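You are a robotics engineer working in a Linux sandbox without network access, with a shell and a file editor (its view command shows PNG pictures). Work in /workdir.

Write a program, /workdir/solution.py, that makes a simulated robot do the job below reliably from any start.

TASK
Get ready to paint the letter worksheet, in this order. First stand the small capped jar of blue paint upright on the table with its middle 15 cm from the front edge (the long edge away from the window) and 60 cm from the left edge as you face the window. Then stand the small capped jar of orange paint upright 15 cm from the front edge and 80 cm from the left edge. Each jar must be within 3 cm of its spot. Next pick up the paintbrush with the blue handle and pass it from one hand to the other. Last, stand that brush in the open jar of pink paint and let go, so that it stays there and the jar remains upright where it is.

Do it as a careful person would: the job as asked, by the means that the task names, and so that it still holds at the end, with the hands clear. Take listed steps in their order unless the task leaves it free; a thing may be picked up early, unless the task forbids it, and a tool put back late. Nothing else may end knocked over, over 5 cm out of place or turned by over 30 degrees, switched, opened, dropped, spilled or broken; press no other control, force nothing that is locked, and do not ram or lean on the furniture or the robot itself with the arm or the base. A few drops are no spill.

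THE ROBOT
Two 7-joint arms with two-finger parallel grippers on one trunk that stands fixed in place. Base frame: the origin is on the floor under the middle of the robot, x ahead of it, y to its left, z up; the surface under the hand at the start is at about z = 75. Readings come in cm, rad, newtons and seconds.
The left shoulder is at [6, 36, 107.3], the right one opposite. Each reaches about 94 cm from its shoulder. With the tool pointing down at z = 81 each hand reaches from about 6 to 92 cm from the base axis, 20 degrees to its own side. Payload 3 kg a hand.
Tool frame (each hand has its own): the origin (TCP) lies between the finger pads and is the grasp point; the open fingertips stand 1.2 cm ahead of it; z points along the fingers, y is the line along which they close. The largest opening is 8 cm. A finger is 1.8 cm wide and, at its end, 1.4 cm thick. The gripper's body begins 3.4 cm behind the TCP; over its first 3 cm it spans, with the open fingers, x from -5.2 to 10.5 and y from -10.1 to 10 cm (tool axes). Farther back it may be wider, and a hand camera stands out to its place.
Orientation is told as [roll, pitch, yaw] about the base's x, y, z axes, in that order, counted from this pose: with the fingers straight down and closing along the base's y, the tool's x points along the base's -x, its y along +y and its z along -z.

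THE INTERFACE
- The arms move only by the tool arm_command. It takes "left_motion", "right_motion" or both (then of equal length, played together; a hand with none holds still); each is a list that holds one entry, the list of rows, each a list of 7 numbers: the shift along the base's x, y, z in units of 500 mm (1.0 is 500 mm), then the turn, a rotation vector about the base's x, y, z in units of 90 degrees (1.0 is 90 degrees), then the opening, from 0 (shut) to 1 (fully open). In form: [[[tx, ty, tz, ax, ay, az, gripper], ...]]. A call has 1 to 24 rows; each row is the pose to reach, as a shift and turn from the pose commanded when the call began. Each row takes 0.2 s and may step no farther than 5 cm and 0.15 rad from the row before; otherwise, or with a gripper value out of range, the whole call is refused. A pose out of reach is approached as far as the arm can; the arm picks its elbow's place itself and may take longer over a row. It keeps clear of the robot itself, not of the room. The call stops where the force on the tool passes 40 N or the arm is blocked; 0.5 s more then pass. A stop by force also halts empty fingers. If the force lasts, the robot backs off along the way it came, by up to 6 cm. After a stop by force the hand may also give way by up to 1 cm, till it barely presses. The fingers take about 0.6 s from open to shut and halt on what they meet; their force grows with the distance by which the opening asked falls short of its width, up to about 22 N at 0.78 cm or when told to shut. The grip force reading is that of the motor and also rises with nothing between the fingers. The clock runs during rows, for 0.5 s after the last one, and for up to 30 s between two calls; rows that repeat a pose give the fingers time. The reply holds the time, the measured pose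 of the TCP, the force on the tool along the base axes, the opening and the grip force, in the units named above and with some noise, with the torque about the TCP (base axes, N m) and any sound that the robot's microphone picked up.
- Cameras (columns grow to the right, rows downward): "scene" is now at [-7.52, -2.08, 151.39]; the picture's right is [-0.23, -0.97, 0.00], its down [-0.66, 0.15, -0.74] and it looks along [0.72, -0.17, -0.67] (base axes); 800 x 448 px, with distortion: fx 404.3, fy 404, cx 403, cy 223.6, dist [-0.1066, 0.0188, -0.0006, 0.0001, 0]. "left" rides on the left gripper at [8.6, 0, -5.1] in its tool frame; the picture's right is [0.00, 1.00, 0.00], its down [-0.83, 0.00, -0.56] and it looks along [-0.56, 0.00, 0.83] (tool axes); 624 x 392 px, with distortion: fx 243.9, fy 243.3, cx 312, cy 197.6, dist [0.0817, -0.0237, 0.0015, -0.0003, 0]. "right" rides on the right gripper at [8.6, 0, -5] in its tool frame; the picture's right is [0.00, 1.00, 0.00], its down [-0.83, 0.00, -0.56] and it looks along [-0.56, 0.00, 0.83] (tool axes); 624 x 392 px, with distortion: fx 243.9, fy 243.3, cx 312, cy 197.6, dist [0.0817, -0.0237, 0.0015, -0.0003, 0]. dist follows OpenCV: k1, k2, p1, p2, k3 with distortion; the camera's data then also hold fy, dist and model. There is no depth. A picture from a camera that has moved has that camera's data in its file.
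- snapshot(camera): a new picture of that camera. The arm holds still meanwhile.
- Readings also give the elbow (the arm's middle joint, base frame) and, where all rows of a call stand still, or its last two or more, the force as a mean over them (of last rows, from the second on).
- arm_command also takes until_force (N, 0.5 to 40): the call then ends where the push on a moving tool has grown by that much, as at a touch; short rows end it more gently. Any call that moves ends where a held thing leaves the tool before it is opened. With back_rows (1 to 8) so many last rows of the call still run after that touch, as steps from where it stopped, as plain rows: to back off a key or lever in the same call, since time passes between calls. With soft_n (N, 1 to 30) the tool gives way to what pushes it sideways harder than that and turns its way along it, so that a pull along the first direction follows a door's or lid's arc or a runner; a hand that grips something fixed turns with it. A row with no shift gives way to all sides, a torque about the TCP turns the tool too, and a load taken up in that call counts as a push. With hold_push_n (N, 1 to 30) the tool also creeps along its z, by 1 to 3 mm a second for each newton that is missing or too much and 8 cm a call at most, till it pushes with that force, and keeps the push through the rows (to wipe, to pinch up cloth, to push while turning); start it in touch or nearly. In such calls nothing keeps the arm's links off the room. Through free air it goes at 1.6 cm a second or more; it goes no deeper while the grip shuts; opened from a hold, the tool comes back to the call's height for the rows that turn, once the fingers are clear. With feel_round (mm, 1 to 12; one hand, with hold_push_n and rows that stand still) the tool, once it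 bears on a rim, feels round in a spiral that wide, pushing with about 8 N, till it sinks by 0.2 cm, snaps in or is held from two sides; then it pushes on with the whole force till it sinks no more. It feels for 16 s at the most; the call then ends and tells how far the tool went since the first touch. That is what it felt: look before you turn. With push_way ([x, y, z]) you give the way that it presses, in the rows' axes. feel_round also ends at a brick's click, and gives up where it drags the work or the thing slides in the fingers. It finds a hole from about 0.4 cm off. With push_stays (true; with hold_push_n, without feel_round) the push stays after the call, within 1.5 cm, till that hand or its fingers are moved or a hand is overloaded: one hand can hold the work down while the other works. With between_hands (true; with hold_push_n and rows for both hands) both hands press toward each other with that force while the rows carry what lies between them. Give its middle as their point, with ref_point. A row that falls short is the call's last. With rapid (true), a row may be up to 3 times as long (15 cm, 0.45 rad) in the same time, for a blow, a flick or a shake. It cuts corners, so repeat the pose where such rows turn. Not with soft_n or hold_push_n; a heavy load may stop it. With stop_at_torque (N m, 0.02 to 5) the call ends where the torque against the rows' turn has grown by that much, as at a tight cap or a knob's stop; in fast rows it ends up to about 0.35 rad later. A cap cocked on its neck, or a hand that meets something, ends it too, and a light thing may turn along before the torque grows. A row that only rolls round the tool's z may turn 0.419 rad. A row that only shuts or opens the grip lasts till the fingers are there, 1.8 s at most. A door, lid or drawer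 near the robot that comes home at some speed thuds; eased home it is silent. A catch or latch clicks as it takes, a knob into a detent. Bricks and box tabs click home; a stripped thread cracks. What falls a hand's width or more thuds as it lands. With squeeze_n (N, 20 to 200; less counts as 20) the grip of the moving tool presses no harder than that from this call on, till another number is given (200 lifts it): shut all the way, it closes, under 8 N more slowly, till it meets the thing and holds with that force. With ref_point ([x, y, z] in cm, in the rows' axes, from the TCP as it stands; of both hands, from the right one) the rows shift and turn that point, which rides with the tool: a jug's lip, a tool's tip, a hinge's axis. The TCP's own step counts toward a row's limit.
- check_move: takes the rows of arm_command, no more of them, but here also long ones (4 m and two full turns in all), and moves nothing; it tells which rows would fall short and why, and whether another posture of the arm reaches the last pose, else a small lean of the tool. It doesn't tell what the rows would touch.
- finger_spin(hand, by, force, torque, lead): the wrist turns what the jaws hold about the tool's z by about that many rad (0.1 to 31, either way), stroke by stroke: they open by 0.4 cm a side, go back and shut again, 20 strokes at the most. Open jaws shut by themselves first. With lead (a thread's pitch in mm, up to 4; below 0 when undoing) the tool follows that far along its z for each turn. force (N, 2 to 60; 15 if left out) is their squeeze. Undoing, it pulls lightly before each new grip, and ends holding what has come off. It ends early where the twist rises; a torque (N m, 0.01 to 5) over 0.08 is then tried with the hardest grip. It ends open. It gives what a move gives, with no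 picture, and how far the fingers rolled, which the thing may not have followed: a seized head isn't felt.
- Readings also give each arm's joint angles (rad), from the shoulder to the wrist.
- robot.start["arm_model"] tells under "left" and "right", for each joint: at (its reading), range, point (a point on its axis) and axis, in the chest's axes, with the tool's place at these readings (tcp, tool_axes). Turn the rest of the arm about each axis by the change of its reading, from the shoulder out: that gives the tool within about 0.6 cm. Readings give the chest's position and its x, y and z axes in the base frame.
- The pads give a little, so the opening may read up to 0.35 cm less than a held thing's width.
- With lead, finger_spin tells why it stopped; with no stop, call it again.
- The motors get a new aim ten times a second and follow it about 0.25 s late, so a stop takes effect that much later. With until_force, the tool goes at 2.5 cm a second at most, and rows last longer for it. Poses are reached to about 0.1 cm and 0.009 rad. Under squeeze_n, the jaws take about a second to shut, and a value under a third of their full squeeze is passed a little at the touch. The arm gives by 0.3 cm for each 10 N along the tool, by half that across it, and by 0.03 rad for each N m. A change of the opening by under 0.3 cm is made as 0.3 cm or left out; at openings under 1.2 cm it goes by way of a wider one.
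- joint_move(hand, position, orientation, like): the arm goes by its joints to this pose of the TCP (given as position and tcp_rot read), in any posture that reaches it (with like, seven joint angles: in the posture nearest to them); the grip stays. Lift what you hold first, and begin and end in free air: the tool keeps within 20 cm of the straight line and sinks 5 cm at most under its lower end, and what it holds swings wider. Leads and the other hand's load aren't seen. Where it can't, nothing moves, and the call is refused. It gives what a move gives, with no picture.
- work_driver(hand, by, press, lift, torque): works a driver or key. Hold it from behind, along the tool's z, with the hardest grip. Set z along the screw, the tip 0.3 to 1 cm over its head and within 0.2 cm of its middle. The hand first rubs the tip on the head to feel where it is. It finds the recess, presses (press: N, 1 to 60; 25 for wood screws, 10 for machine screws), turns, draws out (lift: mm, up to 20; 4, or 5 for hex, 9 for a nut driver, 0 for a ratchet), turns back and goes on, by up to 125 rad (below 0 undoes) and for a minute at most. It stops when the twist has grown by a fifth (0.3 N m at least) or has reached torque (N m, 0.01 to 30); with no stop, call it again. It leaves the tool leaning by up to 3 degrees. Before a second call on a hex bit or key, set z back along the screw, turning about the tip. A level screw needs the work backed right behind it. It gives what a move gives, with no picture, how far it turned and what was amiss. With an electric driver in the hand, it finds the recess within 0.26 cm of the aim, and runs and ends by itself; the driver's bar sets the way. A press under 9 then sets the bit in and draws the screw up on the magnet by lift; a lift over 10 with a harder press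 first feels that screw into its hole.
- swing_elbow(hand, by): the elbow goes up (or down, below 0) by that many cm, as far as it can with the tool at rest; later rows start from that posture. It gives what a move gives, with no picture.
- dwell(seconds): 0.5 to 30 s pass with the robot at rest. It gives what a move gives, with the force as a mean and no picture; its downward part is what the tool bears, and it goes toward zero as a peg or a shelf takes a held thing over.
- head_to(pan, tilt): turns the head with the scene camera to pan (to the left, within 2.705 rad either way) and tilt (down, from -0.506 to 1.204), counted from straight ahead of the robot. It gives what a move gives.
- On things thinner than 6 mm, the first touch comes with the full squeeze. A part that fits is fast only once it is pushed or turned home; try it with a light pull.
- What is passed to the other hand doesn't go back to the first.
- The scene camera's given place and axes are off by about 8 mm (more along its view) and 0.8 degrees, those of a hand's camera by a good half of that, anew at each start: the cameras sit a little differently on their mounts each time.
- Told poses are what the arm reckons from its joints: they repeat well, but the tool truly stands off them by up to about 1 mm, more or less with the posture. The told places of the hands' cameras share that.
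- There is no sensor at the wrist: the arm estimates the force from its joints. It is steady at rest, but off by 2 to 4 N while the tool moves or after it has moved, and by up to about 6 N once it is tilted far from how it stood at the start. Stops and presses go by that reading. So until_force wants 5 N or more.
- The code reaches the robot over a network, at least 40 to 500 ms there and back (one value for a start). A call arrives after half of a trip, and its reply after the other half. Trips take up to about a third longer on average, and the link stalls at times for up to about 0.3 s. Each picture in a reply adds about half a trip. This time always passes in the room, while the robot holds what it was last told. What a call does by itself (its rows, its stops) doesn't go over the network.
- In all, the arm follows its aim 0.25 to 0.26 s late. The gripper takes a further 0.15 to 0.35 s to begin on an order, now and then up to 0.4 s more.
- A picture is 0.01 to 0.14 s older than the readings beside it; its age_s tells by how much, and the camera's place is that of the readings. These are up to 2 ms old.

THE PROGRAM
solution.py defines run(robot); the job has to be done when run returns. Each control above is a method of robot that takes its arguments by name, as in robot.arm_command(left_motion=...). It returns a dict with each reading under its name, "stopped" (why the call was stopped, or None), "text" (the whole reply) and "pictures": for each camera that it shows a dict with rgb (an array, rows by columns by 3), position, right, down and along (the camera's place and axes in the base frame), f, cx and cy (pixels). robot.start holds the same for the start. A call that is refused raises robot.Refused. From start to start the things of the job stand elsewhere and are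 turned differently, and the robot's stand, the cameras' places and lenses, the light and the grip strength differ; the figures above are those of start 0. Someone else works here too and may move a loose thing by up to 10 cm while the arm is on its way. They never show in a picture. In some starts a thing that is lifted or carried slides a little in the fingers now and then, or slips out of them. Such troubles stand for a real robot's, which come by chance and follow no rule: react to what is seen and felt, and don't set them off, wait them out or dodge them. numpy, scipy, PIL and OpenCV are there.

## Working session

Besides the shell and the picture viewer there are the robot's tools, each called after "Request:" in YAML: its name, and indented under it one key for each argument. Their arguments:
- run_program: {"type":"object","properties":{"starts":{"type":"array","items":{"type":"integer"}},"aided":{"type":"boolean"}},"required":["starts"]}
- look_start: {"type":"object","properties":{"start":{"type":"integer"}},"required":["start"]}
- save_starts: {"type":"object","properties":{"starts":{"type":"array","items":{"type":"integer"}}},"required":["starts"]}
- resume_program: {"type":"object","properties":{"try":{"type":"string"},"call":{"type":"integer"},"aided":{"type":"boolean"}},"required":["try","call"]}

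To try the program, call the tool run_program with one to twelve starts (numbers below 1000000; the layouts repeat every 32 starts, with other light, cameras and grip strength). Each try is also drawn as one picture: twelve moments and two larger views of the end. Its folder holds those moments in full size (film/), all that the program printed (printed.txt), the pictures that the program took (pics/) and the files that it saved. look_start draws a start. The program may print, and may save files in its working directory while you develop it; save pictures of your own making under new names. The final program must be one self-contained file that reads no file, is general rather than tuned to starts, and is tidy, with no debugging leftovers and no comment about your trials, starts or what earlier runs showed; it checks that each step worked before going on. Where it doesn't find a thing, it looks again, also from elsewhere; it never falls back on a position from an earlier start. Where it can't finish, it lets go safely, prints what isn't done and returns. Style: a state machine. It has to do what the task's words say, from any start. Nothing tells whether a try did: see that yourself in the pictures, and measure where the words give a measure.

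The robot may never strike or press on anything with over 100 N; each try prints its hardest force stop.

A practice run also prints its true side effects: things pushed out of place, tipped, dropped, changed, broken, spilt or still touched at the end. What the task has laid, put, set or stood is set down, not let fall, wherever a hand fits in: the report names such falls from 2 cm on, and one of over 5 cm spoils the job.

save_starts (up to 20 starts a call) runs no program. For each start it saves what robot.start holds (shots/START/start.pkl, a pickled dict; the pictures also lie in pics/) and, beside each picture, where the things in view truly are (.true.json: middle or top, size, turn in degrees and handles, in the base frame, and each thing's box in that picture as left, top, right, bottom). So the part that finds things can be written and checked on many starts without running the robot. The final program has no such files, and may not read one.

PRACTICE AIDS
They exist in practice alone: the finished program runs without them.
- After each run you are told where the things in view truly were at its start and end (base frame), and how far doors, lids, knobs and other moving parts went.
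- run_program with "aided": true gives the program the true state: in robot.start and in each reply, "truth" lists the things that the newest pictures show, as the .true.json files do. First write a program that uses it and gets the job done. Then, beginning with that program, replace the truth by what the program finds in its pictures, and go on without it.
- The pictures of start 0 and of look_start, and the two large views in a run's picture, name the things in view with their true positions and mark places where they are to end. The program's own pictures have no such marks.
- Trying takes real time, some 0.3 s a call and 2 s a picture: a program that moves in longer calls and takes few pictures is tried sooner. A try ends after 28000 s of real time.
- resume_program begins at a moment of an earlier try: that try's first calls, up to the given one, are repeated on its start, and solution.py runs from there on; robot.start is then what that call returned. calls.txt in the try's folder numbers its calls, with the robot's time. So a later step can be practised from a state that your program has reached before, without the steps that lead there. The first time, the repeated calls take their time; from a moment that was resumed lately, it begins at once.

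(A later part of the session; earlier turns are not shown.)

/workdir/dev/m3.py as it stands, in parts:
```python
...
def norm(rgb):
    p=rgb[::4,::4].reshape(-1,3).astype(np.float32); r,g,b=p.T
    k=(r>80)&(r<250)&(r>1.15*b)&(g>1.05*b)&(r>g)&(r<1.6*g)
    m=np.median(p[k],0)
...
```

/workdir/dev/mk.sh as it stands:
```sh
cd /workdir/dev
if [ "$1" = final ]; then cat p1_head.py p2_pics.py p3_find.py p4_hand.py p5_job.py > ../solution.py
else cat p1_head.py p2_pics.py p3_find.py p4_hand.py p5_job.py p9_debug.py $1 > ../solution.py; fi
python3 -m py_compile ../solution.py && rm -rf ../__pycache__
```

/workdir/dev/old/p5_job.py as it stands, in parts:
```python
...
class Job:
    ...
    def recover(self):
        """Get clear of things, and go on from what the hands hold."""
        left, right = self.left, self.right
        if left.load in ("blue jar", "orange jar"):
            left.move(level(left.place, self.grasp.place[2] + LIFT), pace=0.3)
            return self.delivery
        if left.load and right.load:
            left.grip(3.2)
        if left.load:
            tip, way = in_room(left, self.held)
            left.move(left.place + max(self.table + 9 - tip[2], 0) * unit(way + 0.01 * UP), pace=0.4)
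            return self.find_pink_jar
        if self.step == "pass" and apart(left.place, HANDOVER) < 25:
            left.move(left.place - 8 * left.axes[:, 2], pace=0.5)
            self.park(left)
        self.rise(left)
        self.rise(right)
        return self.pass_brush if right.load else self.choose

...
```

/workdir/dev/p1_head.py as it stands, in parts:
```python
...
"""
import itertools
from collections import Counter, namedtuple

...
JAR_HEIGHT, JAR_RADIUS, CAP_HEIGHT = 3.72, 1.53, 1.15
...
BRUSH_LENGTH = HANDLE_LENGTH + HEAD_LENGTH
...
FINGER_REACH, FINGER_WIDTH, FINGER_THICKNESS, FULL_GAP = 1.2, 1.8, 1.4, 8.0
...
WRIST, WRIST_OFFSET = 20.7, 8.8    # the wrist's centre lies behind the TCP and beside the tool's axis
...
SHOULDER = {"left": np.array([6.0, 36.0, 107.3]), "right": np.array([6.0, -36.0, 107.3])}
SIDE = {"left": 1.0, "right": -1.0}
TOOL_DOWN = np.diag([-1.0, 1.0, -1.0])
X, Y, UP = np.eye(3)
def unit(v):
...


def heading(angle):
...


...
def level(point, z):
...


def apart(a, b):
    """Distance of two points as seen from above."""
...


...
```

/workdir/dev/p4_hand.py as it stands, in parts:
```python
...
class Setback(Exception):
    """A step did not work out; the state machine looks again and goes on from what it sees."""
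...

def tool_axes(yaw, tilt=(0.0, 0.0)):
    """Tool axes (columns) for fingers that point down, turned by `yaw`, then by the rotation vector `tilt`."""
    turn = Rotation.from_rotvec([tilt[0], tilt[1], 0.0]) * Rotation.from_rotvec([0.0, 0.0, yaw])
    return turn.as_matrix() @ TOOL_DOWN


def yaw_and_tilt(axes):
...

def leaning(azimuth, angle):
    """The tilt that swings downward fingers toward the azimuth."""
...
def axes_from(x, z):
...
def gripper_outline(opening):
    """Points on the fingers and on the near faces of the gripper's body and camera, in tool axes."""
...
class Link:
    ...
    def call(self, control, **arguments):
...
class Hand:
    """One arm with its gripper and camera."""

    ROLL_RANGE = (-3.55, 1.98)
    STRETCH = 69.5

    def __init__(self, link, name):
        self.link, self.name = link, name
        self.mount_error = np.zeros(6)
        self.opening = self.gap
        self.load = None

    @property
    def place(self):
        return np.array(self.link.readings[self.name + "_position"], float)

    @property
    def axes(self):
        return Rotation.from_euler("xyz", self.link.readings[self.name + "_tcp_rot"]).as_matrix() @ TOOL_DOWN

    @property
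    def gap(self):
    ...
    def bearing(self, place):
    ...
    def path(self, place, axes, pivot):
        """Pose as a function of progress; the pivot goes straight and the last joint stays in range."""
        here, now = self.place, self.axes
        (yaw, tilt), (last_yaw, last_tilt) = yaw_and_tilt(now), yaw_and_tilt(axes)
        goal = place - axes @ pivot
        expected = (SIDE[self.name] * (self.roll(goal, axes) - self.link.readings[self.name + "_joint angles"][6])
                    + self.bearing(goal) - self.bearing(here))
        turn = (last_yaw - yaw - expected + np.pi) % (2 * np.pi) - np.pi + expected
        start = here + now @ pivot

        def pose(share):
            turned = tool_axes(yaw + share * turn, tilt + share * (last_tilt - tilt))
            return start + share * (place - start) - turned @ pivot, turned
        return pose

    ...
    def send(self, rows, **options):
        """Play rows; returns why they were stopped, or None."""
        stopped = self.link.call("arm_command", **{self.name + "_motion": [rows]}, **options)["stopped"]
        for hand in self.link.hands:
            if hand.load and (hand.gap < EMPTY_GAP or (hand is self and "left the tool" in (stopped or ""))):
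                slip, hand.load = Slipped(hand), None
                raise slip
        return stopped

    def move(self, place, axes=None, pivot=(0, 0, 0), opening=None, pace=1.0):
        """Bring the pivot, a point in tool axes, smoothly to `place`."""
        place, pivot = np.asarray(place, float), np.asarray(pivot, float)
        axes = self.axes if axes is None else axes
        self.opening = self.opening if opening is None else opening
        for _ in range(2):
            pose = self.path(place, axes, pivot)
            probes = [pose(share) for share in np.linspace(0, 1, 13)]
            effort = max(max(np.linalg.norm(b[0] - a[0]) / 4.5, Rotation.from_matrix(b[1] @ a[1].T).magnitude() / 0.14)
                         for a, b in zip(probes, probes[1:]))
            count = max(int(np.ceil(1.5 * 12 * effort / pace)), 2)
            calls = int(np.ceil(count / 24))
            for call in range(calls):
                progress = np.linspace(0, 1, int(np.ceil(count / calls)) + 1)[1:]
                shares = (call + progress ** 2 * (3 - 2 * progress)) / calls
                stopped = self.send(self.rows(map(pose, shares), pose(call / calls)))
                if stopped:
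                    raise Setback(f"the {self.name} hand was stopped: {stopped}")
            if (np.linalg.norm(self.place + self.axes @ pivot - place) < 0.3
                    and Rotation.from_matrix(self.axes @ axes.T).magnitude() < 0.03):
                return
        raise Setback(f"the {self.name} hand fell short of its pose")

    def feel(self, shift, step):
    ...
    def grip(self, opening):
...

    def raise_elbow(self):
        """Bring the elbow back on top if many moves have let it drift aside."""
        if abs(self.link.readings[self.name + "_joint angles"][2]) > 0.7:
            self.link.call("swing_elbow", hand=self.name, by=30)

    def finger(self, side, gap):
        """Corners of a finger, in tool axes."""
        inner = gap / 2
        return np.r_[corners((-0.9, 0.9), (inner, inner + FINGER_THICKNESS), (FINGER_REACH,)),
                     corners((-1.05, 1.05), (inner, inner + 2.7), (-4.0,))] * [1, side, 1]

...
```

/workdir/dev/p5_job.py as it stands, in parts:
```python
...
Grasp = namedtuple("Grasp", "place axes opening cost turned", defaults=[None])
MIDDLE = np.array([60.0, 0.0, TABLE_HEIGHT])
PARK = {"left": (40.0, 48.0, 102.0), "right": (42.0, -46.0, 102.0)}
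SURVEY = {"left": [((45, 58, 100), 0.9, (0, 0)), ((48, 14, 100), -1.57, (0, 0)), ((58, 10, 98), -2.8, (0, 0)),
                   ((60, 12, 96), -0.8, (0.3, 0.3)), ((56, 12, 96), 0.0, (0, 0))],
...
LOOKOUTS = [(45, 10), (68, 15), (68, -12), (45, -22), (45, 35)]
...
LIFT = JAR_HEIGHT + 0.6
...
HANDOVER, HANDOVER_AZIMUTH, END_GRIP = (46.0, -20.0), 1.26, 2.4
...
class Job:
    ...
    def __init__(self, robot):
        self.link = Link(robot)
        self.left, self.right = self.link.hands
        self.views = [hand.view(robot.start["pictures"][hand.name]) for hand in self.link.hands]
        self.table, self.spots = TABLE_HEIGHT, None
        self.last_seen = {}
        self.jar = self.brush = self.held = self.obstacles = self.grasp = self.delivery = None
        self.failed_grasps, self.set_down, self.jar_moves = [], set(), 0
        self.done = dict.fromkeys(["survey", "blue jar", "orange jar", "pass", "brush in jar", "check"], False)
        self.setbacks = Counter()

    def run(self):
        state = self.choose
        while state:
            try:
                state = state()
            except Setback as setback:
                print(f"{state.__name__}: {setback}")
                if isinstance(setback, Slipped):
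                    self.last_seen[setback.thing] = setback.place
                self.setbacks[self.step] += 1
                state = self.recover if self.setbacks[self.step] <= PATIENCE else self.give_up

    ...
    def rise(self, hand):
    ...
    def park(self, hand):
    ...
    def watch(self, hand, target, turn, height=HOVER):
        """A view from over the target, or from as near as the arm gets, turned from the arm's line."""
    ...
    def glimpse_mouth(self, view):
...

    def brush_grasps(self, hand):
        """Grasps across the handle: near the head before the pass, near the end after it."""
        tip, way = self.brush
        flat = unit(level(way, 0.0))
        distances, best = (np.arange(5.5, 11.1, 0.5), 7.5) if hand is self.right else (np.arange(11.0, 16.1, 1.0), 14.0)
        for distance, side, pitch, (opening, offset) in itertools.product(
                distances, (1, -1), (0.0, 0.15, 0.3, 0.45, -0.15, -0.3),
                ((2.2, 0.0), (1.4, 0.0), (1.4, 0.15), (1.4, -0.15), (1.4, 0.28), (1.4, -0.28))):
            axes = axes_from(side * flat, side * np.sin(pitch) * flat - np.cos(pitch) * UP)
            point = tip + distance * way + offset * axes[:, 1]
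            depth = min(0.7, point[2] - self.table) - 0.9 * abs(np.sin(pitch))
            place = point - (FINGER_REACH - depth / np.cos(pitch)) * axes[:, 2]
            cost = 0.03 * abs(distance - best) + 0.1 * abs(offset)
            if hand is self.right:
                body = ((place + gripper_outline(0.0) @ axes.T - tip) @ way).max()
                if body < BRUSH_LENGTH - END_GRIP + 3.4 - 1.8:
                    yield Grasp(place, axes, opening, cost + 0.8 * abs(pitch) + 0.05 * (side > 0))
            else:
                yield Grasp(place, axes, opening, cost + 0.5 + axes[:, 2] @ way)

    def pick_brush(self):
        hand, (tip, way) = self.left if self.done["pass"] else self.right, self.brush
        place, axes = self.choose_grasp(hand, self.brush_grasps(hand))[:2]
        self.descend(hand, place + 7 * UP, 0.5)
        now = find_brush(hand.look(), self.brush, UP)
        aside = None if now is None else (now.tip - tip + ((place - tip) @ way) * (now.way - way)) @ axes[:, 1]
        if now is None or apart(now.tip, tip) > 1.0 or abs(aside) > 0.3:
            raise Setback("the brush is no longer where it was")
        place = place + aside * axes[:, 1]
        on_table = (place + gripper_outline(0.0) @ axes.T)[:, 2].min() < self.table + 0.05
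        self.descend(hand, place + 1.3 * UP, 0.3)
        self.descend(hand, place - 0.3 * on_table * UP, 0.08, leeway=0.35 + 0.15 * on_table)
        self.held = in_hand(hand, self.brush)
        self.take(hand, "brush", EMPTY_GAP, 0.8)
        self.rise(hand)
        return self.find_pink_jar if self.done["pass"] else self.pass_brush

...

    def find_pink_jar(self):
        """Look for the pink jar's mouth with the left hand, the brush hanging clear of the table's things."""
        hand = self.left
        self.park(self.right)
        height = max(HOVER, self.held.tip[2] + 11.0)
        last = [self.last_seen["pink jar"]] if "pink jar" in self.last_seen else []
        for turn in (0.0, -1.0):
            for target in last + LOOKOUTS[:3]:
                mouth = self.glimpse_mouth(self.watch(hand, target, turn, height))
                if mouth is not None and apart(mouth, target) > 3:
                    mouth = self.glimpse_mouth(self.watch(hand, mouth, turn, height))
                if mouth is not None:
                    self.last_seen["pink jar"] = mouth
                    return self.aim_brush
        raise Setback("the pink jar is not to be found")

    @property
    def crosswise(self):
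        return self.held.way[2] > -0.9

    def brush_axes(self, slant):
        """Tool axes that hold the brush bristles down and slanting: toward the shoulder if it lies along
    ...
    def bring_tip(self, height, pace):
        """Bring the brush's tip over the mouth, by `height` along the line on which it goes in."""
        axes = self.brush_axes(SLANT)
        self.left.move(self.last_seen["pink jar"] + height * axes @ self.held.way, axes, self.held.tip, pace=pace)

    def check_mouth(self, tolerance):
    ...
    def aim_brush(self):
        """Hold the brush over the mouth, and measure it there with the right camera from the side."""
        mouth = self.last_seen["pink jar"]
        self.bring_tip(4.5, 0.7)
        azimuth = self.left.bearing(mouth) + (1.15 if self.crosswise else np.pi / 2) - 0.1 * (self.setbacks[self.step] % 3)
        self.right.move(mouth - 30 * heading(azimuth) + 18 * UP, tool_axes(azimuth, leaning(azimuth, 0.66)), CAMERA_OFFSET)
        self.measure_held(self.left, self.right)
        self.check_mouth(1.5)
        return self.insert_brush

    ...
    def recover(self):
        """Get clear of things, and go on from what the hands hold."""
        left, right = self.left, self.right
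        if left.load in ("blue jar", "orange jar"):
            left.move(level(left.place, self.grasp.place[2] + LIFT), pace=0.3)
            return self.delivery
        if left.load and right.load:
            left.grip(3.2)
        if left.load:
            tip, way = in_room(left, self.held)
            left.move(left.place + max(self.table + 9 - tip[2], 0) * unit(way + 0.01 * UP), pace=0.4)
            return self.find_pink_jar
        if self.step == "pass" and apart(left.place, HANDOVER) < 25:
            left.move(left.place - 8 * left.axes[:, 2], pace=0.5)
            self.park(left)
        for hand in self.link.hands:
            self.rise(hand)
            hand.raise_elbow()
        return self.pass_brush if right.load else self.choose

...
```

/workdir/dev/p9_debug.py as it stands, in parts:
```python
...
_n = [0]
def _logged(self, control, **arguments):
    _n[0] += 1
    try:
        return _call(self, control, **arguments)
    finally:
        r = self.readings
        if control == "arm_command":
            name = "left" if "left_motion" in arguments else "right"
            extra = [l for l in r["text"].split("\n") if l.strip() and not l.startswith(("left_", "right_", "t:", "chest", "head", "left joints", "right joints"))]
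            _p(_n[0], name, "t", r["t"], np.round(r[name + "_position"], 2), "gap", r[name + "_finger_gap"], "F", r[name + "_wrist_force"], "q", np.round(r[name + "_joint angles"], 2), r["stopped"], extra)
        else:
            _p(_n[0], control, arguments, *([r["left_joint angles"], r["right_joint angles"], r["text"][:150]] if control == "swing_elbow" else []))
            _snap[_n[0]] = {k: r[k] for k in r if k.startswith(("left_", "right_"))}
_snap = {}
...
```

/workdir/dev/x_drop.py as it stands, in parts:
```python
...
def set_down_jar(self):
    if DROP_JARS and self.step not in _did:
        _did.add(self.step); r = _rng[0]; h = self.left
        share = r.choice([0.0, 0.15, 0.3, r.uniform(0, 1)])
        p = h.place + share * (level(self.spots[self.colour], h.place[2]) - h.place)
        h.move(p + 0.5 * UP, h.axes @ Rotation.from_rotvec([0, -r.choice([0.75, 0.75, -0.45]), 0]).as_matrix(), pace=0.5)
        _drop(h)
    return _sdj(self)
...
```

```bash
cd /workdir/dev; python3 - <<'E'
def rep(s,a,b):
    assert s.count(a)==1,(a,s.count(a)); return s.replace(a,b)
s=open('p4_hand.py').read()
s=rep(s,'''def tool_axes(''','''class Stuck(Setback):
    """The arm has come to the end of a joint."""

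    def __init__(self, hand):
        super().__init__(f"the {hand.name} hand fell short of its pose")
        self.hand = hand


def tool_axes(''')
s=rep(s,'''        raise Setback(f"the {self.name} hand fell short of its pose")
''','''        raise Stuck(self)
''')
a=s.index('    def raise_elbow'); b=s.index('    def finger(')
s=s[:a]+'''    def keep_elbow_up(self):
        shoulder = SHOULDER[self.name]
        sideways = unit(np.cross(UP, self.place - WRIST * self.axes[:, 2] - shoulder))
        if abs((self.link.readings[self.name + "_elbow"] - shoulder) @ sideways) > 15:
            self.link.call("swing_elbow", hand=self.name, by=30)

    def unwind(self):
        """Go up as far as the joints allow, and from there by the joints to the resting posture."""
        with contextlib.suppress(Stuck):
            self.move(level(self.place, max(self.place[2], PARK[self.name][2])), pace=0.5)
        self.link.call("joint_move", hand=self.name, position=list(PARK[self.name]), orientation=[0.0, 0.0, 0.0],
                       like=list(self.RESTING_POSTURE))

'''+s[b:]
s=rep(s,'''    STRETCH = 69.5
''','''    STRETCH = 69.5
    RESTING_POSTURE = (-0.3, -0.5, 0.0, 2.7, 0.0, 0.9, -0.3)
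''')
s=rep(s,'''        turn = (last_yaw - yaw - expected''','''        if np.trace(now.T @ axes) > 2.98:
            expected = 0.0
        turn = (last_yaw - yaw - expected''')
s=rep(s,'''        for _ in range(2):
            pose = self.path(place, axes, pivot)
''','''        for _ in range(2):
            self.keep_elbow_up()
            pose = self.path(place, axes, pivot)
''')
open('p4_hand.py','w').write(s)

s=open('p1_head.py').read()
s=rep(s,'import itertools\n','import contextlib\nimport itertools\n')
s=rep(s,'SIDE = {','PARK = {"left": (40.0, 48.0, 102.0), "right": (42.0, -46.0, 102.0)}\nSIDE = {')
open('p1_head.py','w').write(s)

s=open('p5_job.py').read()
s=rep(s,'PARK = {"left": (40.0, 48.0, 102.0), "right": (42.0, -46.0, 102.0)}\n','')
s=rep(s,'''        self.setbacks = Counter()
''','''        self.setbacks, self.trouble = Counter(), None
''')
s=rep(s,'''                self.setbacks[self.step] += 1
''','''                self.trouble = setback
                self.setbacks[self.step] += 1
''')
s=rep(s,'''        for hand in self.link.hands:
            self.rise(hand)
            hand.raise_elbow()
''','''        self.rise(left)
        self.rise(right)
''')
s=rep(s,'''        if left.load in ("blue jar", "orange jar"):
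            left.move(level(left.place, self.grasp.place[2] + LIFT), pace=0.3)
            return self.delivery
        if left.load and right.load:
            left.grip(3.2)
''','''        if left.load and right.load:
            left.grip(3.2)
        if isinstance(self.trouble, Stuck):
            self.trouble.hand.unwind()
        if left.load in ("blue jar", "orange jar"):
            left.move(level(left.place, max(left.place[2], self.grasp.place[2] + LIFT)), pace=0.3)
            return self.delivery
''')
# grasps
a=s.index('    def brush_grasps'); b=s.index('    def pick_brush')
s=s[:a]+'''    def brush_grasps(self, hand):
        """Grasps across the handle that keep the gripper off the handle's end before the pass, and
        that keep it over the jars after the pass, when the brush will stand on its tip."""
        tip, way = self.brush
        flat = unit(level(way, 0.0))
        distances, best = (np.arange(5.5, 11.1, 0.5), 7.5) if hand is self.right else (np.arange(10.0, 16.1, 0.75), 12.5)
        for distance, side, pitch, (opening, offset) in itertools.product(
                distances, (1, -1), (0.0, 0.15, 0.3, 0.45, -0.15, -0.3),
                ((2.2, 0.0), (1.4, 0.0), (1.4, 0.15), (1.4, -0.15), (1.4, 0.28), (1.4, -0.28))):
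            axes = axes_from(side * flat, side * np.sin(pitch) * flat - np.cos(pitch) * UP)
            point = tip + distance * way + offset * axes[:, 1]
            depth = min(0.7, point[2] - self.table) - 0.9 * abs(np.sin(pitch))
            place = point - (FINGER_REACH - depth / np.cos(pitch)) * axes[:, 2]
            body = (place + gripper_outline(0.0) @ axes.T - tip) @ way
            if body.max() < BRUSH_LENGTH - END_GRIP + 1.6 if hand is self.right else body.min() > JAR_HEIGHT + 1.0:
                cost = 0.03 * abs(distance - best) + 0.1 * abs(offset) + 0.8 * abs(pitch)
                yield Grasp(place, axes, opening, cost + 0.05 * (side * SIDE[hand.name] < 0))

'''+s[b:]
a=s.index('    def find_pink_jar'); b=s.index('    @property\n    def crosswise')
s=s[:a]+'''    def find_pink_jar(self):
        """Look for the pink jar's mouth past the brush, which hangs clear of the things on the table."""
        hand = self.left
        self.park(self.right)
        height = np.linalg.norm(self.held.tip) + 11.0

        def sight(target, turn):
            beside = level(target, 0.0) - 4.0 * self.crosswise * heading(hand.bearing(level(target, 0.0)) + turn + np.pi / 2)
            return self.glimpse_mouth(self.watch(hand, beside, turn, height))

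        last = [self.last_seen["pink jar"]] if "pink jar" in self.last_seen else []
        for turn, target in itertools.product((0.0, -1.0), last + LOOKOUTS[:3]):
            mouth = sight(target, turn)
            if mouth is not None and apart(mouth, target) > 3:
                mouth = sight(mouth, turn)
            if mouth is not None:
                self.last_seen["pink jar"] = mouth
                return self.aim_brush
        raise Setback("the pink jar is not to be found")

'''+s[b:]
s=rep(s,'''        self.left.move(self.last_seen["pink jar"] + height * axes @ self.held.way, axes, self.held.tip, pace=pace)
''','''        self.left.move(self.last_seen["pink jar"] + axes @ (height * self.held.way - self.held.tip), axes, pace=pace)
''')
s=rep(s,'leaning(azimuth, 0.66)','leaning(azimuth, 0.52)')
open('p5_job.py','w').write(s)
s=open('p9_debug.py').read()
s=s.replace(''', r["text"][:150]] if control == "swing_elbow" else []''','''] if control != "snapshot" else []''').replace('''            _snap[_n[0]] = {''','''            if control == "snapshot": _snap[_n[0]] = {''')
open('p9_debug.py','w').write(s)
s=open('x_drop.py').read()
s=s.replace('''h.axes @ Rotation.from_rotvec([0, -r.choice([0.75, 0.75, -0.45]), 0]).as_matrix()''','''tool_axes(yaw_and_tilt(h.axes)[0] + r.uniform(-1, 1), leaning(h.bearing(p) + np.pi + r.uniform(-1.3, 1.3), 0.8))''')
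s=s.replace("h.move(p + 0.5 * UP,","h.move(p + 1.0 * UP,")
open('x_drop.py','w').write(s)
E
sed -n '/def put_down/,/def give_up/p' p5_job.py; sh mk.sh x_drop.py
```

```text
    def put_down(self, hand):
        if hand.load == "brush":
            self.make_way(hand)
            self.hold_out(hand, HANDOVER_AZIMUTH, 0.0 if self.crosswise else 0.45)
            hand.feel(-(HOVER + 1) * UP, 0.2)
            hand.grip(2.2)
        elif hand.load:
            self.lower_jar(self.grasp.place[2])

    def give_up(self):
```

Request:
run_program:
  starts: [1,2,5,6,7,9,10,13]

```text
start 1: the program ran to its end; ended at 670 s after 256 calls; force stops 0; side effects: brush was dropped, not set down; paint jar was let fall 4 cm into its place; picture: runs/013_start1/film.png
truly, at the start (base frame, cm): 
truly, at the end (base frame, cm): paint jar middle [49.0, 16.8, 76.8], turned -55.0 degrees; painting table top [75.0, 5.0, 75.0], turned -90.0 degrees; paint jar middle [49.0, -3.2, 76.8], turned 172.0 degrees; round brush middle [81.4, 10.7, 83.2], turned 100.0 degrees; paint jar middle [80.5, 14.4, 76.8], turned -87.0 degrees; number block middle [64.9, 48.0, 76.7], turned -93.0 degrees; number block middle [64.5, 54.2, 76.7], turned -78.0 degrees; number block middle [64.9, 60.4, 76.7], turned -95.0 degrees; crayon middle [68.0, 40.5, 75.4], turned 3.0 degrees; jar cap middle [49.0, 16.8, 78.3], turned -55.0 degrees; crayon middle [68.6, 38.1, 75.4], turned -4.0 degrees; letter block middle [71.0, 48.6, 76.7], turned -86.0 degrees; crayon middle [68.0, 35.7, 75.4], turned 2.0 degrees; shape worksheet middle [72.5, -45.0, 75.0], its own corners [[61.5, -30.5, 75.0], [62.5, -60.2, 75.0], [83.5, -59.5, 75.0], [82.5, -29.8, 75.0]], 100% lying open; letter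 block middle [71.4, 54.8, 76.7], turned -99.0 degrees; crayon middle [68.6, 33.3, 75.4], turned -2.0 degrees
DROP blue jar [49.8 16.5 82.9]
set_down_jar: the left hand lost the blue jar
set_down_jar: the left hand lost the blue jar
right_jar: the left hand lost the blue jar
set_down_jar: the left hand fell short of its pose
DROP brush [ 79.2  13.2 101.8]
find_pink_jar: the left hand lost the brush
The job is done.

start 2: the program ran to its end; ended at 364 s after 156 calls; force stops 0; side effects: none; picture: runs/013_start2/film.png
truly, at the start (base frame, cm): 
truly, at the end (base frame, cm): paint jar middle [49.2, 11.9, 76.8], turned -32.0 degrees; painting table top [75.0, 0.0, 75.0], turned -90.0 degrees; paint jar middle [49.2, -8.2, 76.8], turned 151.0 degrees; round brush middle [79.5, 4.8, 83.2], turned 98.0 degrees; paint jar middle [79.0, 8.5, 76.8], turned -90.0 degrees; number block middle [64.5, 49.2, 76.7], turned -78.0 degrees; number block middle [64.9, 43.0, 76.7], turned -93.0 degrees; number block middle [64.9, 55.4, 76.7], turned -95.0 degrees; letter block middle [71.0, 43.6, 76.7], turned -86.0 degrees; letter block middle [71.4, 49.8, 76.7], turned -99.0 degrees; crayon middle [68.0, 35.5, 75.4], turned 3.0 degrees; letter block middle [71.0, 56.0, 76.7], turned -83.0 degrees; shape worksheet middle [72.5, -50.0, 75.0], its own corners [[61.5, -35.5, 75.0], [62.5, -65.2, 75.0], [83.5, -64.5, 75.0], [82.5, -34.8, 75.0]], 100% lying open; crayon middle [68.6, 33.1, 75.4], turned -4.0 degrees; crayon middle [68.0, 30.7, 75.4], turned 2.0 degrees; crayon middle [68.6, 28.3, 75.4], turned -2.0 degrees
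DROP blue jar [59.6  6.3 82.9]
set_down_jar: the left hand lost the blue jar
set_down_jar: the left hand lost the orange jar
DROP brush [ 77.6   7.7 102. ]
find_pink_jar: the left hand lost the brush
The job is done.

start 5: the program ran to its end; ended at 458 s after 188 calls; force stops 0; side effects: none; picture: runs/013_start5/film.png
truly, at the start (base frame, cm): 
truly, at the end (base frame, cm): paint jar middle [44.3, 11.8, 76.8], turned -169.0 degrees; painting table top [70.0, 0.0, 75.0], turned -90.0 degrees; paint jar middle [42.6, -7.9, 76.8], turned 142.0 degrees; round brush middle [74.3, 4.9, 83.2], turned 94.0 degrees; paint jar middle [73.9, 8.7, 76.8], turned -90.0 degrees; number block middle [59.5, 49.2, 76.7], turned -78.0 degrees; number block middle [59.9, 43.0, 76.7], turned -93.0 degrees; number block middle [59.9, 55.4, 76.7], turned -95.0 degrees; letter block middle [66.0, 43.6, 76.7], turned -86.0 degrees; letter block middle [66.4, 49.8, 76.7], turned -99.0 degrees; crayon middle [63.0, 35.5, 75.4], turned 3.0 degrees; letter block middle [66.0, 56.0, 76.7], turned -83.0 degrees; shape worksheet middle [67.5, -50.0, 75.0], its own corners [[56.5, -35.5, 75.0], [57.5, -65.2, 75.0], [78.5, -64.5, 75.0], [77.5, -34.8, 75.0]], 100% lying open; crayon middle [63.6, 33.1, 75.4], turned -4.0 degrees; crayon middle [63.0, 30.7, 75.4], turned 2.0 degrees; crayon middle [63.6, 28.3, 75.4], turned -2.0 degrees
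DROP blue jar [62.   2.4 82.9]
set_down_jar: the left hand lost the blue jar
set_down_jar: the left hand fell short of its pose
recover: joint_move was refused: it found no way there; nothing moved
DROP brush [59.4 -3.8 97.9]
find_pink_jar: the left hand lost the brush
The job is done.

start 6: the program ran to its end; ended at 638 s after 239 calls; force stops 0; side effects: none; picture: runs/013_start6/film.png
truly, at the start (base frame, cm): 
truly, at the end (base frame, cm): paint jar middle [49.2, 11.8, 76.8], turned -6.0 degrees; painting table top [75.0, 0.0, 75.0], turned -90.0 degrees; paint jar middle [49.2, -8.1, 76.8], turned 177.0 degrees; round brush middle [45.2, -22.8, 75.3], turned -108.0 degrees; paint jar middle [78.8, 8.6, 76.8], turned -90.0 degrees; number block middle [64.5, 49.2, 76.7], turned -78.0 degrees; number block middle [64.9, 43.0, 76.7], turned -93.0 degrees; number block middle [64.9, 55.4, 76.7], turned -95.0 degrees; letter block middle [71.0, 43.6, 76.7], turned -86.0 degrees; letter block middle [71.4, 49.8, 76.7], turned -99.0 degrees; crayon middle [68.0, 35.5, 75.4], turned 3.0 degrees; letter block middle [71.0, 56.0, 76.7], turned -83.0 degrees; shape worksheet middle [72.5, -50.0, 75.0], its own corners [[61.5, -35.5, 75.0], [62.5, -65.2, 75.0], [83.5, -64.5, 75.0], [82.5, -34.8, 75.0]], 100% lying open; crayon middle [68.6, 33.1, 75.4], turned -4.0 degrees; crayon middle [68.0, 30.7, 75.4], turned 2.0 degrees; crayon middle [68.6, 28.3, 75.4], turned -2.0 degrees
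DROP blue jar [61.   5.6 82.9]
set_down_jar: the left hand lost the blue jar
set_down_jar: the left hand fell short of its pose
DROP brush [ 52.6 -10.2  95.5]
find_pink_jar: the left hand lost the brush
aim_brush: the pink jar is no longer where it was
aim_brush: the pink jar is no longer where it was
insert_brush: the pink jar is no longer where it was
aim_brush: the pink jar is no longer where it was
aim_brush: the pink jar is no longer where it was
aim_brush: the pink jar is no longer where it was
aim_brush: the pink jar is no longer where it was
aim_brush: the pink jar is no longer where it was
Not done: brush in jar, check

start 7: the program ran to its end; ended at 413 s after 175 calls; force stops 0; side effects: none; picture: runs/013_start7/film.png
truly, at the start (base frame, cm): 
truly, at the end (base frame, cm): paint jar middle [44.2, 16.8, 76.8], turned -2.0 degrees; painting table top [70.0, 5.0, 75.0], turned -90.0 degrees; paint jar middle [44.2, -3.2, 76.8], turned 99.0 degrees; round brush middle [74.6, 9.8, 83.2], turned 99.0 degrees; paint jar middle [73.9, 13.6, 76.8], turned -90.0 degrees; number block middle [59.9, 48.0, 76.7], turned -93.0 degrees; number block middle [59.5, 54.2, 76.7], turned -78.0 degrees; number block middle [59.9, 60.4, 76.7], turned -95.0 degrees; crayon middle [63.0, 40.5, 75.4], turned 3.0 degrees; letter block middle [66.0, 48.6, 76.7], turned -86.0 degrees; crayon middle [63.6, 38.1, 75.4], turned -4.0 degrees; crayon middle [63.0, 35.7, 75.4], turned 2.0 degrees; shape worksheet middle [67.5, -45.0, 75.0], its own corners [[56.5, -30.5, 75.0], [57.5, -60.2, 75.0], [78.5, -59.5, 75.0], [77.5, -29.8, 75.0]], 100% lying open; letter block middle [66.4, 54.8, 76.7], turned -99.0 degrees; crayon middle [63.6,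 33.3, 75.4], turned -2.0 degrees; letter block middle [66.0, 61.0, 76.7], turned -83.0 degrees
DROP blue jar [59.3  8.9 82.9]
set_down_jar: the left hand lost the blue jar
DROP orange jar [48.1 -1.8 82.9]
set_down_jar: the left hand lost the orange jar
DROP brush [63.4  2.6 99. ]
find_pink_jar: the left hand lost the brush
The job is done.

start 9: the program ran to its end; ended at 642 s after 212 calls; force stops 0; side effects: none; picture: runs/013_start9/film.png
truly, at the start (base frame, cm): 
truly, at the end (base frame, cm): paint jar middle [44.3, 16.9, 76.8], turned -63.0 degrees; painting table top [70.0, 5.0, 75.0], turned -90.0 degrees; paint jar middle [44.3, -3.0, 76.8], turned -177.0 degrees; round brush middle [74.6, 9.9, 83.2], turned 98.0 degrees; paint jar middle [73.9, 13.6, 76.8], turned -90.0 degrees; number block middle [59.9, 48.0, 76.7], turned -93.0 degrees; number block middle [59.5, 54.2, 76.7], turned -78.0 degrees; number block middle [59.9, 60.4, 76.7], turned -95.0 degrees; crayon middle [63.0, 40.5, 75.4], turned 3.0 degrees; letter block middle [66.0, 48.6, 76.7], turned -86.0 degrees; crayon middle [63.6, 38.1, 75.4], turned -4.0 degrees; crayon middle [63.0, 35.7, 75.4], turned 2.0 degrees; shape worksheet middle [67.5, -45.0, 75.0], its own corners [[56.5, -30.5, 75.0], [57.5, -60.2, 75.0], [78.5, -59.5, 75.0], [77.5, -29.8, 75.0]], 100% lying open; letter block middle [66.4, 54.8, 76.7], turned -99.0 degrees; crayon middle [63.6, 33.3, 75.4], turned -2.0 degrees; letter block middle [66.0, 61.0, 76.7], turned -83.0 degrees
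DROP blue jar [56.7 10.3 82.8]
set_down_jar: the left hand lost the blue jar
DROP orange jar [67.3  5.6 82.9]
set_down_jar: the left hand lost the orange jar
DROP brush [53.9 -8.1 95.1]
find_pink_jar: the left hand lost the brush
aim_brush: the pink jar is no longer where it was
aim_brush: the pink jar is no longer where it was
insert_brush: the brush did not go into the jar
aim_brush: the pink jar is no longer where it was
aim_brush: the pink jar is no longer where it was
The job is done.

start 10: the program ran to its end; ended at 529 s after 207 calls; force stops 0; side effects: none; picture: runs/013_start10/film.png
truly, at the start (base frame, cm): 
truly, at the end (base frame, cm): paint jar middle [44.0, 17.0, 76.8], turned -134.0 degrees; painting table top [70.0, 5.0, 75.0], turned -90.0 degrees; paint jar middle [44.0, -3.0, 76.8], turned 152.0 degrees; round brush middle [75.8, 7.9, 83.2], turned 97.0 degrees; paint jar middle [75.3, 11.7, 76.8], turned 12.0 degrees; number block middle [59.9, 48.0, 76.7], turned -93.0 degrees; number block middle [59.5, 54.2, 76.7], turned -78.0 degrees; number block middle [59.9, 60.4, 76.7], turned -95.0 degrees; crayon middle [63.0, 40.5, 75.4], turned 3.0 degrees; letter block middle [66.0, 48.6, 76.7], turned -86.0 degrees; crayon middle [63.6, 38.1, 75.4], turned -4.0 degrees; crayon middle [63.0, 35.7, 75.4], turned 2.0 degrees; shape worksheet middle [67.5, -45.0, 75.0], its own corners [[56.5, -30.5, 75.0], [57.5, -60.2, 75.0], [78.5, -59.5, 75.0], [77.5, -29.8, 75.0]], 100% lying open; letter block middle [66.4, 54.8, 76.7], turned -99.0 degrees; crayon middle [63.6, 33.3, 75.4], turned -2.0 degrees; letter block middle [66.0, 61.0, 76.7], turned -83.0 degrees
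pick_jar: the left hand lost the blue jar
DROP blue jar [62.1  7.6 82.9]
set_down_jar: the left hand lost the blue jar
DROP orange jar [63.8  4.4 82.9]
set_down_jar: the left hand lost the orange jar
DROP brush [59.7 -2.5 97.5]
find_pink_jar: the left hand lost the brush
The job is done.

start 13: the program ran to its end; ended at 526 s after 200 calls; force stops 0; side effects: none; picture: runs/013_start13/film.png
truly, at the start (base frame, cm): 
truly, at the end (base frame, cm): paint jar middle [44.1, 21.9, 76.8], turned -29.0 degrees; painting table top [70.0, 10.0, 75.0], turned -90.0 degrees; paint jar middle [44.3, 1.9, 76.8], turned 27.0 degrees; round brush middle [77.2, 15.3, 83.2], turned 115.0 degrees; paint jar middle [75.0, 19.8, 76.8], turned -95.0 degrees; number block middle [59.9, 53.0, 76.7], turned -93.0 degrees; number block middle [59.5, 59.2, 76.7], turned -78.0 degrees; crayon middle [63.0, 45.5, 75.4], turned 3.0 degrees; jar cap middle [44.1, 21.9, 78.3], turned -29.0 degrees; crayon middle [63.6, 43.1, 75.4], turned -4.0 degrees; crayon middle [63.0, 40.7, 75.4], turned 2.0 degrees; number block middle [59.9, 65.4, 76.7], turned -95.0 degrees; crayon middle [63.6, 38.3, 75.4], turned -2.0 degrees; letter block middle [66.0, 53.6, 76.7], turned -86.0 degrees; shape worksheet middle [67.5, -40.0, 75.0], its own corners [[56.5, -25.5, 75.0], [57.5, -55.2, 75.0], [78.5, -54.5, 75.0], [77.5, -24.8, 75.0]], 100% lying open; letter block middle [66.4, 59.8, 76.7], turned -99.0 degrees
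DROP blue jar [56.7 15.2 82.8]
set_down_jar: the left hand lost the blue jar
DROP orange jar [63.5  9.4 82.9]
set_down_jar: the left hand lost the orange jar
DROP brush [ 68.8  14.4 100.5]
find_pink_jar: the left hand lost the brush
The job is done.
```

```bash
cd /workdir/dev; n=$(grep -n 'joint_move' ../runs/013_start5/log.txt | head -1 | cut -d: -f1); sed -n $((n-8)),$((n+6))p ../runs/013_start5/log.txt | cut -c1-330; grep -h -B2 -A1 '^[0-9]* joint_move' ../runs/013_start[16]/log.txt | cut -c1-220; grep -h -A2 '>> check_mouth' ../runs/013_start6/log.txt ../runs/013_start9/log.txt | grep -v '^>>\|--' | cut -c1-60 | tr '\n' ' '
```

```text
102 left t 268.8 [67.28  0.57 77.59] gap 4.6 F [0.8, -0.7, -0.8] q [ 0.45  0.89  0.09  1.5  -0.1   0.75  0.04] None []
103 left t 271.0 [67.28  0.56 77.58] gap 3.17 F [0.9, -0.3, -0.9] q [ 0.45  0.89  0.09  1.5  -0.1   0.75  0.04] None []
104 left t 272.6 [67.3   0.57 81.91] gap 3.17 F [-0.1, -0.8, -4.2] q [ 0.44  0.81  0.1   1.52 -0.09  0.81  0.04] None []
105 left t 275.8 [64.26 -0.35 82.66] gap 3.17 F [2.6, -1.1, -3.3] q [ 0.44  1.35  0.18  0.49  0.02  1.86 -0.1 ] None ['left hand out of reach, approached as far as the arm can: row 13 (row 13: the arm is stretched; short by 0.3 cm and 0.07 rad)']
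106 left t 276.8 [64.18 -0.35 82.66] gap 3.17 F [2.2, -1.0, -2.6] q [ 0.44  1.36  0.19  0.47  0.02  1.87 -0.1 ] None ['left hand out of reach, approached as far as the arm can: row 2 (row 2: the arm is stretched; short by 0.3 cm and 0.07 rad)']
>> recover
107 left t 279.1 [63.95 -0.2  92.32] gap 3.17 F [2.4, -2.1, -2.3] q [ 0.44  1.25  0.23  0.43  0.    2.02 -0.07] None ['left hand out of reach, approached as far as the arm can: row 7 (row 7: the arm is stretched; short by 1.2 cm and 0.0 rad)']
108 left t 280.3 [63.82 -0.13 94.22] gap 3.17 F [2.8, -0.2, -1.7] q [ 0.45  1.26  0.22  0.35  0.01  2.08 -0.06] None ['left hand out of reach, approached as far as the arm can: row 3 (row 3: the arm is stretched; short by 1.9 cm and 0.0 rad)']
109 joint_move {'hand': 'left', 'position': [40.0, 48.0, 102.0], 'orientation': [0.0, 0.0, 0.0], 'like': [-0.3, -0.5, 0.0, 2.7, 0.0, 0.9, -0.3]} [0.447, 1.26, 0.218, 0.354, 0.01, 2.077, -0.061] [0.351, -0.572, -0.614, 2.674, -0.387, 0.988, 0.042]
!! recover joint_move was refused: it found no way there; nothing moved
>> recover
110 left t 281.4 [63.82 -0.11 94.2 ] gap 3.17 F [2.7, -0.3, -1.8] q [ 0.45  1.26  0.22  0.36  0.01  2.08 -0.06] None []
>> set_down_jar
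111 left t 287.0 [44.19 -8.19 81.93] gap 3.17 F [1.5, -1.4, -1.5] q [ 0.04  1.01  0.9   1.63 -0.4   1.31  0.4 ] None []
112 left t 290.0 [44.22 -8.25 79.14] gap 3.17 F [0.3, -1.2, -2.3] q [ 0.07  1.06  0.86  1.61 -0.42  1.28  0.4 ] None []
174 left t 471.1 [69.72  5.13 92.24] gap 3.21 F [1.0, -0.5, -1.1] q [ 0.36  1.2   0.16  0.5   0.01  1.88 -0.04] None ['left hand out of reach, approached as far as the arm can: row 8 (row 8: the arm is stretched; short b
175 left t 472.4 [69.56  5.27 94.06] gap 3.21 F [-0.3, -0.3, -2.0] q [ 0.36  1.2   0.16  0.46  0.01  1.92 -0.04] None ['left hand out of reach, approached as far as the arm can: row 3 (row 3: the arm is stretched; short 
176 joint_move {'hand': 'left', 'position': [40.0, 48.0, 102.0], 'orientation': [0.0, 0.0, 0.0], 'like': [-0.3, -0.5, 0.0, 2.7, 0.0, 0.9, -0.3]} [-0.304, -0.522, -0.038, 2.726, -0.024, 0.937, -0.326] [0.398, -0.592, -0.6
177 left t 478.0 [ 39.98  48.03 102.02] gap 3.21 F [2.4, -0.7, 0.1] q [-0.3  -0.52 -0.04  2.73 -0.02  0.94 -0.33] None []
--
87 left t 218.8 [69.97  0.32 92.21] gap 3.2 F [0.4, -0.6, 0.0] q [ 0.58  1.24 -0.05  0.43 -0.14  1.81 -0.29] None ['left hand out of reach, approached as far as the arm can: row 8 (row 8: the arm is stretched; short by 2
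88 left t 220.0 [69.81  0.46 94.13] gap 3.2 F [0.8, -0.7, 0.0] q [ 0.58  1.18 -0.06  0.48 -0.13  1.81 -0.29] None ['left hand out of reach, approached as far as the arm can: row 3 (row 3: the arm is stretched; short by 2
89 joint_move {'hand': 'left', 'position': [40.0, 48.0, 102.0], 'orientation': [0.0, 0.0, 0.0], 'like': [-0.3, -0.5, 0.0, 2.7, 0.0, 0.9, -0.3]} [-0.302, -0.52, -0.035, 2.728, -0.026, 0.934, -0.321] [0.379, -0.585, -0.642
90 left t 225.3 [ 40.03  48.   101.97] gap 3.2 F [1.4, -0.3, -0.4] q [-0.3  -0.52 -0.04  2.73 -0.03  0.93 -0.32] None []
154 snapshot {'camera': 'right'} !! check_mouth the pink jar is no longer where it was 164 snapshot {'camera': 'right'} !! check_mouth the pink jar is no longer where it was 174 snapshot {'camera': 'right'} 179 snapshot {'camera': 'right'} !! check_mouth the pink jar is no longer where it was 189 snapshot {'camera': 'right'} !! check_mouth the pink jar is no longer where it was 199 snapshot {'camera': 'right'} !! check_mouth the pink jar is no longer where it was 209 snapshot {'camera': 'right'} !! check_mouth the pink jar is no longer where it was 219 snapshot {'camera': 'right'} !! check_mouth the pink jar is no longer where it was 229 snapshot {'camera': 'right'} !! check_mouth the pink jar is no longer where it was 139 snapshot {'camera': 'right'} !! check_mouth the pink jar is no longer where it was 149 snapshot {'camera': 'right'} !! check_mouth the pink jar is no longer where it was 159 snapshot {'camera': 'right'} 173 snapshot {'camera': 'right'} !! check_mouth the pink jar is no longer where it was 184 snapshot {'camera': 'right'} !! check_mouth the pink jar is no longer where it was 195 snapshot {'camera': 'right'} 200 snapshot {'camera': 'right'} 
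```

```bash
cd /workdir/dev; ls; wc -l p*.py; cat mk.sh; cat sh2.py
```

```text
cal.py
cal005.pkl
devlib.py
geo.py
kin.py
lg
lj.py
m1.py
m2.py
m3.py
maps.py
mk.sh
motion0.py
old
p1_head.py
p2_pics.py
p3_find.py
p4_hand.py
p5_exp.py
p5_job.py
p9_debug.py
reg_held.py
sh2.py
sheet.py
t1.py
t2.py
t3.py
t4.py
x_drop.py
   65 p1_head.py
  148 p2_pics.py
  387 p3_find.py
  232 p4_hand.py
   49 p5_exp.py
  542 p5_job.py
   45 p9_debug.py
 1468 total
cd /workdir/dev
if [ "$1" = final ]; then cat p1_head.py p2_pics.py p3_find.py p4_hand.py p5_job.py > ../solution.py
else cat p1_head.py p2_pics.py p3_find.py p4_hand.py p5_job.py p9_debug.py $1 > ../solution.py; fi
python3 -m py_compile ../solution.py && rm -rf ../__pycache__
from devlib import *
ims=[]
for a in sys.argv[1:]:
    d,ns=a.split(':'); R=runviews('../runs/'+d)
    for n in ns.split(','):
        n=min(k for k in R if k>=int(n))
        im=cv2.imread(R[n][0]); cv2.putText(im,f'{d[4:]} {n}',(5,22),0,.7,(0,255,255),2); ims.append(im)
while len(ims)%3: ims.append(ims[0]*0)
cv2.imwrite('/tmp/z.png',np.vstack([np.hstack(ims[i:i+3]) for i in range(0,len(ims),3)]))
```

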